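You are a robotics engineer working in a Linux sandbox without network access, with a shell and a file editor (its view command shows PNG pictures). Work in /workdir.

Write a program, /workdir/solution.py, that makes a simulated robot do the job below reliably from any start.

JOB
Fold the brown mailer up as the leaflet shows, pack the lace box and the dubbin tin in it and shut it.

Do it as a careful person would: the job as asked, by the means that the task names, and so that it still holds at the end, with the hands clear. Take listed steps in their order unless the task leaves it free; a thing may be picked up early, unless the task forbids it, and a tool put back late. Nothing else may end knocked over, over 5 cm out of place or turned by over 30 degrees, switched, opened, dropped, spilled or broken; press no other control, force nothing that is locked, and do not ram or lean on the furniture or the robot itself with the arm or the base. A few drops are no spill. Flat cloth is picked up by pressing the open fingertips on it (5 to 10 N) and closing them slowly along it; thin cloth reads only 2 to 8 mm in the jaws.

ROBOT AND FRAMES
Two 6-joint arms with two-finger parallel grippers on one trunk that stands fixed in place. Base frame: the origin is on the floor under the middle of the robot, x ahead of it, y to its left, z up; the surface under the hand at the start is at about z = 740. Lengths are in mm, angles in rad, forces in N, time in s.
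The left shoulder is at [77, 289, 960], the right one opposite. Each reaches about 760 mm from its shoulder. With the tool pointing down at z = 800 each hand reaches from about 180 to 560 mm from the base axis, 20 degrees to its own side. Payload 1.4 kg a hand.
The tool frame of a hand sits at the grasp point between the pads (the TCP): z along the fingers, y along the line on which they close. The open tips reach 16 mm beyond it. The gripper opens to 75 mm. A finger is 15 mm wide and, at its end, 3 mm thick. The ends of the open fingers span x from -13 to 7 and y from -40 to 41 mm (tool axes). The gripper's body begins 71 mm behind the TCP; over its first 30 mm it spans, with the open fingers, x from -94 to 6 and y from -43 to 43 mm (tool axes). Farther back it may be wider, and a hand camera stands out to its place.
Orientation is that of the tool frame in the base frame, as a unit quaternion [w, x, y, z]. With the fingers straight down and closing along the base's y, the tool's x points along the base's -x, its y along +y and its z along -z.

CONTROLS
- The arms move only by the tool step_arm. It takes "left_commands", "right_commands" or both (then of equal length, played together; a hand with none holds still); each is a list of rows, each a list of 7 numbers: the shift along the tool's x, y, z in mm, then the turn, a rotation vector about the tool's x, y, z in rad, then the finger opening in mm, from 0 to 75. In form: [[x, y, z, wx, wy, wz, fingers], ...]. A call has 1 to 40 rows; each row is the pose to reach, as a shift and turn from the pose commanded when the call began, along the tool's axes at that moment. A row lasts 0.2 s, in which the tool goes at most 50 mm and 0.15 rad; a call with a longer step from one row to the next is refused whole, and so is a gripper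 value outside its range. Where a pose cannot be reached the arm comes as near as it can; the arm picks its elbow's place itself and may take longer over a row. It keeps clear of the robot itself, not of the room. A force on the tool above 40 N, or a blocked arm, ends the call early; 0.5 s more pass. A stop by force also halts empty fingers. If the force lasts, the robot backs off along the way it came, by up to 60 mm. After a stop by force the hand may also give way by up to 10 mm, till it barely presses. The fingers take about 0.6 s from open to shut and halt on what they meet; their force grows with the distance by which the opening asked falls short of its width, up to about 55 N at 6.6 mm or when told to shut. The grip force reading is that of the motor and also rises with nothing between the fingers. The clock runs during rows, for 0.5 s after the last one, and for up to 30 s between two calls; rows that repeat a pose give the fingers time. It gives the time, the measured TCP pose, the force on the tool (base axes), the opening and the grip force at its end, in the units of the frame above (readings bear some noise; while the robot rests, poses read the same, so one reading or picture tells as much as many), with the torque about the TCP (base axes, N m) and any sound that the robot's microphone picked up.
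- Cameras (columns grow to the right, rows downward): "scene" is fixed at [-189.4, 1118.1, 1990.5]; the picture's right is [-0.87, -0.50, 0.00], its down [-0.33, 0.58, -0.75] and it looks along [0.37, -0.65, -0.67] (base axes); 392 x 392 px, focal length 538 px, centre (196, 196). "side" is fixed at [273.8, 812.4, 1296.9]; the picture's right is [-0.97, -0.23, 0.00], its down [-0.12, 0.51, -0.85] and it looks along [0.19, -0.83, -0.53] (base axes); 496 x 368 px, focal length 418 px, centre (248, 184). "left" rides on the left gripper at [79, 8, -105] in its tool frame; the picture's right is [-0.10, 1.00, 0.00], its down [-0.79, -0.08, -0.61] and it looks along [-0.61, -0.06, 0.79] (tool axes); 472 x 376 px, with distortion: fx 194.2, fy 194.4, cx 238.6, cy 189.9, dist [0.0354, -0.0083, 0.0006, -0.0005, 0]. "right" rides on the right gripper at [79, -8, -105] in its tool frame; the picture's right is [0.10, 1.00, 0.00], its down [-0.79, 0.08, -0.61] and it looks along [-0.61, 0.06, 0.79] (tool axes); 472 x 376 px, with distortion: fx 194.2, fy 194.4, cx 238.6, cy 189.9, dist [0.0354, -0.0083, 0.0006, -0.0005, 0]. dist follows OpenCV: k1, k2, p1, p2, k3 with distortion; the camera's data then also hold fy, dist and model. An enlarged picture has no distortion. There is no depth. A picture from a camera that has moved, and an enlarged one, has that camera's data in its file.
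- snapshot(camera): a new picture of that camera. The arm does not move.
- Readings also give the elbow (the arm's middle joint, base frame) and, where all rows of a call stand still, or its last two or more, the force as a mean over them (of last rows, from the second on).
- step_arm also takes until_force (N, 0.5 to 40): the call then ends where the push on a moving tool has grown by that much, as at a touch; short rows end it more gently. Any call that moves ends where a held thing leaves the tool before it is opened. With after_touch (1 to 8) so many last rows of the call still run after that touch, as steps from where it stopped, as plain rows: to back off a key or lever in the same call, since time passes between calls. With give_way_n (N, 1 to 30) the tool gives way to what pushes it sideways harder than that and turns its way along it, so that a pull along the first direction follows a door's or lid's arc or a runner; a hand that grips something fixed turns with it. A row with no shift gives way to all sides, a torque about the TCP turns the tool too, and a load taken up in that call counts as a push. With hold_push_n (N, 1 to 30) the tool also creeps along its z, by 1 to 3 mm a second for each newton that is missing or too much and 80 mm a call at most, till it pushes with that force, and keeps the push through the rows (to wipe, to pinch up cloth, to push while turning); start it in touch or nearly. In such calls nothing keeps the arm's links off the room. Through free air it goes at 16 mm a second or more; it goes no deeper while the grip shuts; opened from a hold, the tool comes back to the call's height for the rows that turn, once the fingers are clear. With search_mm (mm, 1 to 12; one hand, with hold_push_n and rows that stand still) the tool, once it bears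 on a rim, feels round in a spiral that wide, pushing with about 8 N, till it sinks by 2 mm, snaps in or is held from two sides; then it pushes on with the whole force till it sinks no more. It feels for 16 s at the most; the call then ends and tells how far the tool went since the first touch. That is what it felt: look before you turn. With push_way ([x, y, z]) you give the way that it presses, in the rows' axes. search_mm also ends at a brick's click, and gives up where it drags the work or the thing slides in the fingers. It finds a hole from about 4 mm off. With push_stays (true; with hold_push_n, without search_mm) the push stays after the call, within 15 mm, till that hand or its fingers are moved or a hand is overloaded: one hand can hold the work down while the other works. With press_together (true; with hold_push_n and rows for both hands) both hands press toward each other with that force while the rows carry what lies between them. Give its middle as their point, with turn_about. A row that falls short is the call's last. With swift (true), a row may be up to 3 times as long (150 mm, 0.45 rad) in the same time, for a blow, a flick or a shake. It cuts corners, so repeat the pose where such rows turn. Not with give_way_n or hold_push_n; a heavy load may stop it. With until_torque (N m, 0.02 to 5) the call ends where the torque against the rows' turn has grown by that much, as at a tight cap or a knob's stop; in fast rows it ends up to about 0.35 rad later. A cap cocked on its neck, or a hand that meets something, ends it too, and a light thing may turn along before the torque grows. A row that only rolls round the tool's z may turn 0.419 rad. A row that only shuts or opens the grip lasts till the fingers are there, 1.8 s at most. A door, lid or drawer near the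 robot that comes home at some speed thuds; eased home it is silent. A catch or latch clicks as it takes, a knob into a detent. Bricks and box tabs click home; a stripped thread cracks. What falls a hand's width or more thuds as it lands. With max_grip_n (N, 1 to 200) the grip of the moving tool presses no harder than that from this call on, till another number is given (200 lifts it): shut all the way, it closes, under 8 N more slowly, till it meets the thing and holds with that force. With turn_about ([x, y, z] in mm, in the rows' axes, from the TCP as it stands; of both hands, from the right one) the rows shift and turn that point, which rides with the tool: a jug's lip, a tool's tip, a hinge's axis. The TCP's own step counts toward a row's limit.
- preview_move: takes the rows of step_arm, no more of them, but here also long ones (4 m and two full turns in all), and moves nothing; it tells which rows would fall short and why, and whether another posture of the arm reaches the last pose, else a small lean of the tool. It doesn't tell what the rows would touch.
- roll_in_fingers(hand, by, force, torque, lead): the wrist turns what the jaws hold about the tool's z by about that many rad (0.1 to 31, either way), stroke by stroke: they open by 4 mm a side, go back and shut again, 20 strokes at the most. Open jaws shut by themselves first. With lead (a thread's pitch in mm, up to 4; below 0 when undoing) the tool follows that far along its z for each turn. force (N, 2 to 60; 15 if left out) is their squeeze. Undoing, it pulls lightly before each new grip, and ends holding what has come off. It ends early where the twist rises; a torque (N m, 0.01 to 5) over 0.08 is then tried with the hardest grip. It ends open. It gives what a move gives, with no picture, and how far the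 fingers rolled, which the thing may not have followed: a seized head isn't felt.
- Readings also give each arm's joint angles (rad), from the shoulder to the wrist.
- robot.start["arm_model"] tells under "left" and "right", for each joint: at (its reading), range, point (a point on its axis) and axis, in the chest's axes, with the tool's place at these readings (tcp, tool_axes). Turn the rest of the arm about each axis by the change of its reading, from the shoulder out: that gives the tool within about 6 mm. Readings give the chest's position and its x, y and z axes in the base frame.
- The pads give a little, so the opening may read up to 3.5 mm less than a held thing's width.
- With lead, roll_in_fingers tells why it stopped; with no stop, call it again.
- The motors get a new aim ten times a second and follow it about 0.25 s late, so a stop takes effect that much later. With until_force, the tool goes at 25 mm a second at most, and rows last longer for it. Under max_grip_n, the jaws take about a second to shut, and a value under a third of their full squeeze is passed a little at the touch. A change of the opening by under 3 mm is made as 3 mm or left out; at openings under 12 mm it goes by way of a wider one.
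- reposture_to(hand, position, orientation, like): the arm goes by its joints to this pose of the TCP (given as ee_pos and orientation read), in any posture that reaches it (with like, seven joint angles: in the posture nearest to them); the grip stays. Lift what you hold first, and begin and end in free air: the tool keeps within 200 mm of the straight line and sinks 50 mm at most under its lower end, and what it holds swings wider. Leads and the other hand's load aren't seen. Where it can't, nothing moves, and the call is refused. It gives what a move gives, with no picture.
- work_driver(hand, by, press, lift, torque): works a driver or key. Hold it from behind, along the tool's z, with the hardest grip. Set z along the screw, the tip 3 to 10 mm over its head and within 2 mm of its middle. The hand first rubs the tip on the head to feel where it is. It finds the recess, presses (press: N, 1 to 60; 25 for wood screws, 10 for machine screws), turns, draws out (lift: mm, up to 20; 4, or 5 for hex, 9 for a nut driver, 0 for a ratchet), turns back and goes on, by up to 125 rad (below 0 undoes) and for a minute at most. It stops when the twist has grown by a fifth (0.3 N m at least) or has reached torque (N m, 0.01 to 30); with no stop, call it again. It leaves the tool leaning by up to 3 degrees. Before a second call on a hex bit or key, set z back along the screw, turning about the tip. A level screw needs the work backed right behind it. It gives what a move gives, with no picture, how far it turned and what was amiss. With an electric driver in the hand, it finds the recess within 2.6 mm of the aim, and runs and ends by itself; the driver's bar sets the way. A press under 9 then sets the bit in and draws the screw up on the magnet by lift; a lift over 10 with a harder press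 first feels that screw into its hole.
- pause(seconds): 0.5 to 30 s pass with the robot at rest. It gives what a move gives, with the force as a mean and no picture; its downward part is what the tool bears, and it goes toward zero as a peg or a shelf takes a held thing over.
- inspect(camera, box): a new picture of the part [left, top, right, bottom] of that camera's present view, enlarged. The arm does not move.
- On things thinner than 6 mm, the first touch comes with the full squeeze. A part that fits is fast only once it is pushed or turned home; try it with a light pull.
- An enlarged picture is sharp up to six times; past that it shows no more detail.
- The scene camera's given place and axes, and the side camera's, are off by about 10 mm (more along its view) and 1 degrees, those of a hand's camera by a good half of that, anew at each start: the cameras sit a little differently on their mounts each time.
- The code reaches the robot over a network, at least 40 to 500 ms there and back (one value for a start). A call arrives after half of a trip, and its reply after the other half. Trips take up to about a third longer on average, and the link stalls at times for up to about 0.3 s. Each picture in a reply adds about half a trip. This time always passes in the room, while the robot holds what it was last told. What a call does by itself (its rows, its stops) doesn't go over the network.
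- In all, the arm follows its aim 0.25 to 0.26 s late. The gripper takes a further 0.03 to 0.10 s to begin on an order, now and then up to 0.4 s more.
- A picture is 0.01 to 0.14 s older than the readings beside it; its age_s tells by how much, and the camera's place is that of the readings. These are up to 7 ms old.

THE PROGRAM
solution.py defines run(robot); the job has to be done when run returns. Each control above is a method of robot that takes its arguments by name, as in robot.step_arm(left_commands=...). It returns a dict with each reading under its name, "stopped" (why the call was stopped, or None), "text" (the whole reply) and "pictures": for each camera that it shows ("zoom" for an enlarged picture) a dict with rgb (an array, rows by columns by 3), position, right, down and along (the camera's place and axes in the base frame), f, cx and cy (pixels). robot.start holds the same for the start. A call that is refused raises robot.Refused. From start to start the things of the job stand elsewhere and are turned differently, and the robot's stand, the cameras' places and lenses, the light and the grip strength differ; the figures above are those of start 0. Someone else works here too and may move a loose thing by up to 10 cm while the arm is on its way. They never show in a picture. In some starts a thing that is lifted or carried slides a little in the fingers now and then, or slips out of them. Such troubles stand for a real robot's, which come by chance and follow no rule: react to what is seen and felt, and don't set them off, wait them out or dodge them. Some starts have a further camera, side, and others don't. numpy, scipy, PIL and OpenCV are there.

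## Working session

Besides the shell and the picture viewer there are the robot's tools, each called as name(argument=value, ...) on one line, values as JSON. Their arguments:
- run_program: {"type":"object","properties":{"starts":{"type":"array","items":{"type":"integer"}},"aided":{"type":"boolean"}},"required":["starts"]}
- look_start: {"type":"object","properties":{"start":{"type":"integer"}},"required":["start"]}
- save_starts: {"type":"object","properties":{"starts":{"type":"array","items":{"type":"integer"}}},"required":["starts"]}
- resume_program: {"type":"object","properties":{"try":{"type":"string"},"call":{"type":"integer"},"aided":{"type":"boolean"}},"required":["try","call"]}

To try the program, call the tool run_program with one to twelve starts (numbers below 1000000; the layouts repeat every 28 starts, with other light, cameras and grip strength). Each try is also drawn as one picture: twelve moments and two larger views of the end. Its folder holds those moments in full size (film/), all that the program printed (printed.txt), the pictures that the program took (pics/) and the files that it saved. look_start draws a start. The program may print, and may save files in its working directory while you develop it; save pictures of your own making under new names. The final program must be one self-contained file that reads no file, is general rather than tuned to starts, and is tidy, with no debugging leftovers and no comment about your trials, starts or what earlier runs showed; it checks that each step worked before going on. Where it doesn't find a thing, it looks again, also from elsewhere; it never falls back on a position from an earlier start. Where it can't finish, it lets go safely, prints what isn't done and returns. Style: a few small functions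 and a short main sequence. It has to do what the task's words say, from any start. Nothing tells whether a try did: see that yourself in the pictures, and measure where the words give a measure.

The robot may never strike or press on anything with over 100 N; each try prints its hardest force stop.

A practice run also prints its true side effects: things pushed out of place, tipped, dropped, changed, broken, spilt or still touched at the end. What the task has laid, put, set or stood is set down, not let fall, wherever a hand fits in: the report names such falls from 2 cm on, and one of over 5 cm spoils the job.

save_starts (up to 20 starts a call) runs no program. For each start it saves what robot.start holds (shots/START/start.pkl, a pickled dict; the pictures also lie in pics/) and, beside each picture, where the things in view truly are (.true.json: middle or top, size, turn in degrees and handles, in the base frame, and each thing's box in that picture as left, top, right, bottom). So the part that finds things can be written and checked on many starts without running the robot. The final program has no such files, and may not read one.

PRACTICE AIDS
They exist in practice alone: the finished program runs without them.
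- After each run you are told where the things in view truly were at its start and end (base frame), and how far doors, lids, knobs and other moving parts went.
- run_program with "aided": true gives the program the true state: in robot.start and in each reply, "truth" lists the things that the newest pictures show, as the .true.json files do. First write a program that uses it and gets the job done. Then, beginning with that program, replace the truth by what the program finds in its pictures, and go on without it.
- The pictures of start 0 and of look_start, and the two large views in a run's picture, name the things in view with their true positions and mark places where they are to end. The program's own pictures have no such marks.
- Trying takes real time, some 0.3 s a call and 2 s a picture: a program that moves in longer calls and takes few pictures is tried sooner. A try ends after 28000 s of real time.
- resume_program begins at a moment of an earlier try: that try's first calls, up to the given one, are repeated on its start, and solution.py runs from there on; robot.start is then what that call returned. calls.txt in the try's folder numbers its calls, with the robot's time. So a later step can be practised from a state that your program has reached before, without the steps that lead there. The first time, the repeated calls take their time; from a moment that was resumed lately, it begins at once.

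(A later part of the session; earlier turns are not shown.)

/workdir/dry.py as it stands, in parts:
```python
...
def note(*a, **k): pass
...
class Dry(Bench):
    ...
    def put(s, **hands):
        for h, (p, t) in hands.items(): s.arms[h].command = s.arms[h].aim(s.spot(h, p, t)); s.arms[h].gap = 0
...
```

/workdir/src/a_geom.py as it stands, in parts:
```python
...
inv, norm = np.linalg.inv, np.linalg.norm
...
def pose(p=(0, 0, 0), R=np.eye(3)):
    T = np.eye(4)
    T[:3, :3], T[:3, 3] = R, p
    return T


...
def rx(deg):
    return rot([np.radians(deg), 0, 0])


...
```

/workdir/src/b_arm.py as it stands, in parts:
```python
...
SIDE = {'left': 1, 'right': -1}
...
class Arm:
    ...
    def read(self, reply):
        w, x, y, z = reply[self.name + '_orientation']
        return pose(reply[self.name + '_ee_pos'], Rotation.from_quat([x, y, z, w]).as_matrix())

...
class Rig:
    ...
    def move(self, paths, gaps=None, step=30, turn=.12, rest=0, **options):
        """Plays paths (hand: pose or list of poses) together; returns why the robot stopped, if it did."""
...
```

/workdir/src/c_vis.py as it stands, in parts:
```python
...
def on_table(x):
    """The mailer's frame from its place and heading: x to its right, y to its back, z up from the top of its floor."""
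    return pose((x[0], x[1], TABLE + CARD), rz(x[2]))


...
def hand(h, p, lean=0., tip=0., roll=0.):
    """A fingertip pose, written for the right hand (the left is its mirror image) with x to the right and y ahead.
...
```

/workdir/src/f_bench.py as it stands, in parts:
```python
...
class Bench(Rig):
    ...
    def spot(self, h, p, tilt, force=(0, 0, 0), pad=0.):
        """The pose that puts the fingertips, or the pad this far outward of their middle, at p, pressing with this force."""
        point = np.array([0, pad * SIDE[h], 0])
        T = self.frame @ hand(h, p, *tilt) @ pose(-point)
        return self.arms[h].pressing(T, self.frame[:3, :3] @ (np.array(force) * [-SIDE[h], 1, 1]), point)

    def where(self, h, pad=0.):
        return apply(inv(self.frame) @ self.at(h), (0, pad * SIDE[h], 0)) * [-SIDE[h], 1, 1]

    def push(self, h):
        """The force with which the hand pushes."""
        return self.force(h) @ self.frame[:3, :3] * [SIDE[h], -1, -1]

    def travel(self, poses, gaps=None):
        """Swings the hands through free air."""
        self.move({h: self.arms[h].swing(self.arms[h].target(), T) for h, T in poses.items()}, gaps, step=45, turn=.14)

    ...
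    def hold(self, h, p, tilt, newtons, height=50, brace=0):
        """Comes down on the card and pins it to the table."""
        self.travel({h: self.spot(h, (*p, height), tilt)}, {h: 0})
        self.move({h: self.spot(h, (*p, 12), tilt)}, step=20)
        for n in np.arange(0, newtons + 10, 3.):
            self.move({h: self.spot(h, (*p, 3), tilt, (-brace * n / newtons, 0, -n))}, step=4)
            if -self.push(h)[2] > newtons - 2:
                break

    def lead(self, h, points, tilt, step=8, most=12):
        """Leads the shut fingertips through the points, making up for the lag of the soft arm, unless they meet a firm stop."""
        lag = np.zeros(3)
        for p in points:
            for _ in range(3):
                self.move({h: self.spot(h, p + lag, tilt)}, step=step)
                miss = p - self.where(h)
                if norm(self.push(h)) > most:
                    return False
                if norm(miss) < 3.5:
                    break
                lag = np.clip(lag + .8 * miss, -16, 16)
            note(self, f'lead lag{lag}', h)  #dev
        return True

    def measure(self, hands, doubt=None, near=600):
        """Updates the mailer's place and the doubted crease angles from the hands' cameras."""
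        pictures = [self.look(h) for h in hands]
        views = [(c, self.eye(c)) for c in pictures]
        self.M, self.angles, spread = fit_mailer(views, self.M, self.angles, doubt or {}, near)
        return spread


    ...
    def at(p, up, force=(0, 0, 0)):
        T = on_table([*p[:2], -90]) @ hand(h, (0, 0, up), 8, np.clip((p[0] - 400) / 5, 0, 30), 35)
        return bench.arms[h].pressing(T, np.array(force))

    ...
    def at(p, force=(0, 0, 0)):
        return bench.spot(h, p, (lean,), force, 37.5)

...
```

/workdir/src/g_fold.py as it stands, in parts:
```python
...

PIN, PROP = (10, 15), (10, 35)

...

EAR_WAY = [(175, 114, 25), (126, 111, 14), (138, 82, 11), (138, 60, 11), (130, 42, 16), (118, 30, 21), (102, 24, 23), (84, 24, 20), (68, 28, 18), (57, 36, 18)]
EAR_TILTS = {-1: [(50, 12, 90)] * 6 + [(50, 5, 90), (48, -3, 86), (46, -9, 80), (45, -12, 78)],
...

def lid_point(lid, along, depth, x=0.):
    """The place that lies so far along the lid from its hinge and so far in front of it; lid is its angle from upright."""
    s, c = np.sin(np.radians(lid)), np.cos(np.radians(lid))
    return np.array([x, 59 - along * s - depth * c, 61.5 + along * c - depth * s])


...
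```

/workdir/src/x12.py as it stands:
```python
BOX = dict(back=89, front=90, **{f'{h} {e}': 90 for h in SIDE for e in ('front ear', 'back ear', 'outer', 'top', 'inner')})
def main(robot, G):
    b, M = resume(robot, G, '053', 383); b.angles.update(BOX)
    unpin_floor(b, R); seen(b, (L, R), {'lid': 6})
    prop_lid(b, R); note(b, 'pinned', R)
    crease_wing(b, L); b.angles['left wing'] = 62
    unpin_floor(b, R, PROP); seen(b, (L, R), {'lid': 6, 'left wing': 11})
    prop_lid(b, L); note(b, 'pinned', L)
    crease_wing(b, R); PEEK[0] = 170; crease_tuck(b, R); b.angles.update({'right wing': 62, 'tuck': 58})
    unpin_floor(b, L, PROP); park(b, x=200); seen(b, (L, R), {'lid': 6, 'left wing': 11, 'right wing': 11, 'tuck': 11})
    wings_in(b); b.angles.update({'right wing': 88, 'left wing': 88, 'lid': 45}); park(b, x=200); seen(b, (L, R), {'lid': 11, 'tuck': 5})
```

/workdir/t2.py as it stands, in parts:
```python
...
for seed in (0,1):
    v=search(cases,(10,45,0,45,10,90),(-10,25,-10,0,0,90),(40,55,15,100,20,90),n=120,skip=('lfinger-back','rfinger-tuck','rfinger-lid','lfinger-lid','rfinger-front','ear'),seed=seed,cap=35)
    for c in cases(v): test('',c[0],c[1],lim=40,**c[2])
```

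View /workdir/v/a.png

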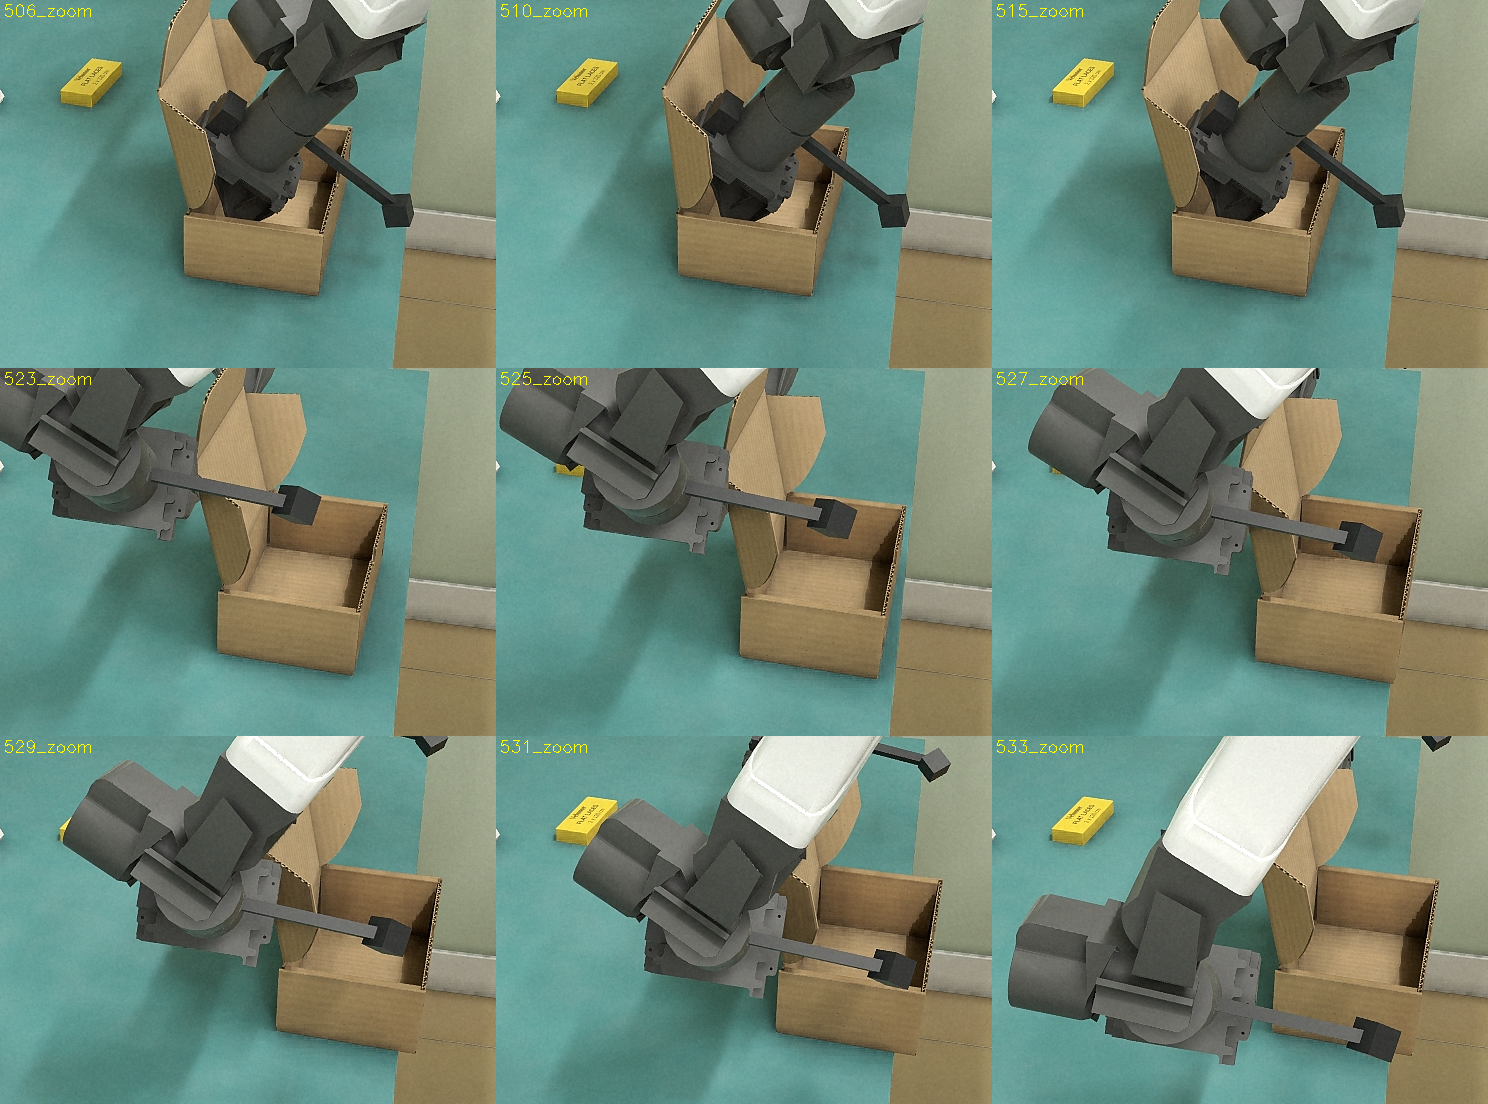

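```bash
cd /workdir
python3 - <<'E'
s=open('src/f_bench.py').read()
a=s.index("    def lead("); b=s.index("    def measure(")
s=s[:a]+'''    def lead(self, h, stages, near=3., most=12):
        """Leads the hand through stages (pose, gap), making up for the lag of the soft arm, unless it meets a firm stop."""
        lag = np.zeros(3)
        for T, gap in stages:
            for _ in range(3):
                self.move({h: pose(lag) @ T}, {h: gap}, step=8, turn=.08)
                miss = (T - self.at(h))[:3, 3]
                if norm(self.push(h)) > most:
                    return False
                if norm(miss) < near:
                    break
                lag = np.clip(lag + .7 * miss, -14, 14)
            note(self, f'lead lag{lag}', h)  #dev
        return True

'''+s[b:]
open('src/f_bench.py','w').write(s)
s=open('src/g_fold.py').read()
a=s.index("PIN, PROP ="); b=s.index("EAR_WAY =")
s=s[:a]+'''PIN = (10, 15)


def pin_floor(bench, h, p=(22, -8), brace=0):
    """Pins the floor; the hand's body also keeps the lid from coming forward."""
    bench.hold(h, p, PIN, 23, 130, brace)


def unpin_floor(bench, h):
    x, y, _ = bench.where(h)
    bench.move({h: [bench.spot(h, p, PIN) for p in ((x, y, 3), (x, -15, 40), (x, -30, 135), (x, -50, 170), (200, -40, 170))]})


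'''+s[b:]
a=s.index("def lid_point")
open('src/g_fold.py','w').write(s[:a].rstrip()+'\n')
open('src/h_lid.py','w').write('''

# ---------------------------------------------------------------- the lid

OPEN = -27


def lid_point(lid, along, depth, x=0.):
    """The place that lies so far along the lid from its hinge and so far in front of it; lid is its angle from upright."""
    s, c = np.sin(np.radians(lid)), np.cos(np.radians(lid))
    return np.array([x, 59 - along * s - depth * c, 61.5 + along * c - depth * s])


def tuck_point(lid, tuck, r, x, behind=0.):
    s, c = np.sin(np.radians(tuck)), np.cos(np.radians(tuck))
    return lid_point(lid, 114.4 + r * c + behind * s, r * s - behind * c, x)


def astride(bench, h, p, slope, back=0.):
    """The pose in which the jaws, coming from the side, straddle a panel that slopes forward by so much from upright."""
    return bench.frame @ pose(p * [-SIDE[h], 1, 1], rx(slope)) @ hand(h, (0, 0, 0), 58, 0, 90) @ pose((0, 0, -back))


def crease_wing(bench, h, tight=15):
    """The near finger sweeps a wing round onto the lid, and the jaws pinch it down, so that it springs back to square."""
    def jaws(x, depth, gap):
        return astride(bench, h, lid_point(OPEN, 58, depth - gap / 2, x), OPEN), gap

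    bench.travel({h: jaws(190, -5, 56)[0]}, {h: 56})
    bench.move({h: [jaws(165, -20, 56)[0], jaws(126, -18, 56)[0]]}, step=14)
    if bench.lead(h, [jaws(122, 8, 56), jaws(110, 24, 56), jaws(94, 32, 56), jaws(78, 33, 56), jaws(70, 33, 40), jaws(54, 29, 34)]):
        bench.move({h: jaws(54, tight - 1.5, tight)[0]}, {h: tight}, step=5, rest=22)
        note(bench, 'pinched', h)  #dev
    bench.move({h: jaws(60, 36, 48)[0]}, {h: 48}, step=8)
    bench.move({h: [jaws(x, 36, 48)[0] for x in (110, 190)]}, step=14)
    note(bench, 'wing off', h)  #dev


def crease_tuck(bench, h):
    """Takes the tuck by its corner and folds it past square."""
    def grip(lid, tuck, back=0):
        return astride(bench, h, tuck_point(lid, tuck, 30, 60), lid + tuck, back)

    bench.travel({h: grip(OPEN, 12, 75)}, {h: 56})
    bench.move({h: grip(OPEN, 12)}, step=14, rest=1)
    bench.move({}, {h: 0}, rest=6, max_grip_n=25)
    note(bench, 'gripped', h)  #dev
    bench.move({h: [grip(lid, tuck) for lid, tuck in zip(np.linspace(OPEN, -38, 9), np.linspace(12, 110, 9))]}, turn=.1, rest=16)
    note(bench, 'folded', h)  #dev
    bench.move({h: [grip(-35, 86), grip(-30, 62)]}, turn=.1)
    bench.move({}, {h: 40}, rest=3, max_grip_n=200)
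    bench.move({h: grip(-30, 62, 90)}, step=14)
    note(bench, 'tuck off', h)  #dev


def lower_lid(bench, h):
    """Pushes the lid half way down, which takes its wings inside the side walls."""
    tilt = (55, 0)
    bench.travel({h: bench.spot(h, lid_point(OPEN, 92, -30, 150), tilt)}, {h: 0})
    bench.move({h: bench.spot(h, lid_point(OPEN, 92, -30, 50), tilt)}, step=16)
    for lid in (-20, 0, 15, 30, 45, 60):
        bench.move({h: bench.spot(h, lid_point(lid, 92, -5, 50), tilt)}, step=9)
        note(bench, f'lid {lid}', h)  #dev
    bench.move({h: [bench.spot(h, lid_point(35, 100, -25, x), tilt) for x in (60, 130)]}, step=14)
    note(bench, 'let go', h)  #dev


def tuck_in(bench, h):
    """The open jaws straddle the lid's front crease: one finger folds the tuck under, the other lowers the lid."""
    gap = 46

    def jaws(lid, tuck):
        return bench.spot(h, tuck_point(lid, tuck, 36, 10, 4), (8, max(lid - 27, 15), 90), pad=-gap / 2), gap

    def on_lid(lid, gap, newtons=0):
        return bench.spot(h, lid_point(lid, 90, -3, 10), (8, 12, 90), (0, 0, -newtons), gap / 2)

    bench.travel({h: pose((0, 0, 25)) @ jaws(30, 35)[0]}, {h: gap})
    bench.lead(h, [jaws(*angles) for angles in ((38, 45), (42, 60), (43, 78), (44, 97), (45, 114), (53, 114), (60, 114), (67, 112))])
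    bench.move({h: on_lid(69, gap)}, step=7)
    note(bench, 'turned', h, gap / 2)  #dev
    bench.move({h: on_lid(71, 75)}, {h: 75}, step=5)
    for lid, n in ((80, 0), (90, 3), (90, 12)):
        bench.move({h: on_lid(lid, 75, n)}, step=5, rest=3)
        note(bench, f'press {lid} {n}', h, 37.5)  #dev
    bench.move({h: [on_lid(89, 75), pose((0, 0, 90)) @ on_lid(89, 75)]}, step=12)
    note(bench, 'off', h)  #dev


def pin_wall(bench, h):
    bench.hold(h, (94, 0, 61), (50, 5), 18, 45)
''')
s=open('src/f_bench.py').read()
s=s.replace('''        self.travel({h: self.spot(h, (*p, height), tilt)}, {h: 0})
        self.move({h: self.spot(h, (*p, 12), tilt)}, step=20)
        for n in np.arange(0, newtons + 10, 3.):
            self.move({h: self.spot(h, (*p, 3), tilt, (-brace * n / newtons, 0, -n))}, step=4)''','''        p = np.array([*p, 0.][:3])
        self.travel({h: self.spot(h, p + [0, 0, height], tilt)}, {h: 0})
        self.move({h: self.spot(h, p + [0, 0, 12], tilt)}, step=20)
        for n in np.arange(0, newtons + 10, 3.):
            self.move({h: self.spot(h, p + [0, 0, 3], tilt, (-brace * n / newtons, 0, -n))}, step=4)''')
open('src/f_bench.py','w').write(s)
E
cat > t.py <<'E'
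exec(open('/workdir/dry.py').read())
BOX = dict(back=89, front=90, **{f'{h} {e}':90 for h in SIDE for e in ('front ear','back ear','outer','top','inner')})
for soft,x,y in ((0,385,0),(1,405,0)):
    b = Dry(on_table([x,y,-90]),soft); b.put(left=((200, -30, 130), (15,)), right=((200, -30, 130), (15,)))
    b.sets = [dict(BOX, lid=-27, tuck=12,**{'left wing':92})]; b.lim=14; b.skip=('ear','right wing')
    pin_floor(b,L,(15,-2)); crease_wing(b,R); b.sets=[dict(BOX, lid=l, tuck=t,**{'left wing':92,'right wing':92}) for l,t in ((-33,60),(-36,85),(-38,110))]; b.skip=('ear','rfinger-tuck')
    crease_tuck(b,R); b.sets=[dict(BOX, lid=-28, tuck=60,**{'left wing':92,'right wing':92})]; unpin_floor(b,L); b.put(right=((200, -30, 130), (15,)))
    pin_wall(b,L); b.sets=[dict(BOX, lid=l, tuck=60,**{'left wing':92,'right wing':92}) for l in (-28,20,60)]; b.skip=('ear','rfinger','rbody','rcam','rwrist')
    lower_lid(b,R); tuck_in(b,R); print()
E
python3 t.py | uniq -c -f2
```

```text
      1 pin_floor:91 n6 m0.85 lbody-left wing=5@3s0 lfinger-lid=11@5s0
      1 pin_floor:91 n3 m1.19 lbody-left wing=6@0s0 lfinger-lid=7@2s0 lbody-lid=11@2s0
     10 pin_floor:91 n1 m1.21 lbody-left wing=6@0s0 lfinger-lid=7@0s0 lbody-lid=11@0s0Traceback (most recent call last):
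  File "/workdir/t.py", line 6, in <module>
    pin_floor(b,L,(15,-2)); crease_wing(b,R); b.sets=[dict(BOX, lid=l, tuck=t,**{'left wing':92,'right wing':92}) for l,t in ((-33,60),(-36,85),(-38,110))]; b.skip=('ear','rfinger-tuck')
                            ~~~~~~~~~~~^^^^^
  File "/workdir/src/h_lid.py", line 29, in crease_wing
    bench.travel({h: jaws(190, -5, 56)[0]}, {h: 56})
    ~~~~~~~~~~~~^^^^^^^^^^^^^^^^^^^^^^^^^^^^^^^^^^^^
  File "/workdir/src/f_bench.py", line 30, in travel
    self.move({h: self.arms[h].swing(self.arms[h].target(), T) for h, T in poses.items()}, gaps, step=45, turn=.14)
    ~~~~~~~~~^^^^^^^^^^^^^^^^^^^^^^^^^^^^^^^^^^^^^^^^^^^^^^^^^^^^^^^^^^^^^^^^^^^^^^^^^^^^^^^^^^^^^^^^^^^^^^^^^^^^^^
  File "/workdir/src/b_arm.py", line 147, in move
    rows[h] = [arm.aim(T) for T in path] or [arm.command]
               ~~~~~~~^^^
  File "/workdir/src/b_arm.py", line 95, in aim
    raise Failed(f'the {self.name} hand cannot reach {np.round(T[:3, 3])} {np.round(q, 2)}')
Failed: the right hand cannot reach [ 451. -195.  870.] [ 0.   1.   0.9  1.5  0.9 -0.9]
```

```bash
cd /workdir; ls; wc -l src/*.py
```

```text
__pycache__
b.sh
cache
cal2.pkl
cal41.pkl
clear.py
dev
dry.py
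geo.py
hist.py
kit.py
last.py
lg.py
mont.py
ov.py
p.sh
pics
runs
shots
solution.py
src
start0
t.py
t1.py
t2.py
t3.py
v
   66 src/a_geom.py
  178 src/b_arm.py
  154 src/c_vis.py
   37 src/d_card.py
  104 src/dev.py
   92 src/e_see.py
  183 src/f_bench.py
  183 src/g_fold.py
   91 src/h_lid.py
   25 src/x1.py
   31 src/x10.py
    6 src/x10b.py
   22 src/x11.py
   11 src/x12.py
    3 src/x13.py
    8 src/x14.py
   19 src/x2.py
   20 src/x3.py
   32 src/x4.py
   16 src/x5.py
   15 src/x6.py
   20 src/x7.py
   15 src/x8.py
   17 src/x9.py
   10 src/x9b.py
 1358 total
```

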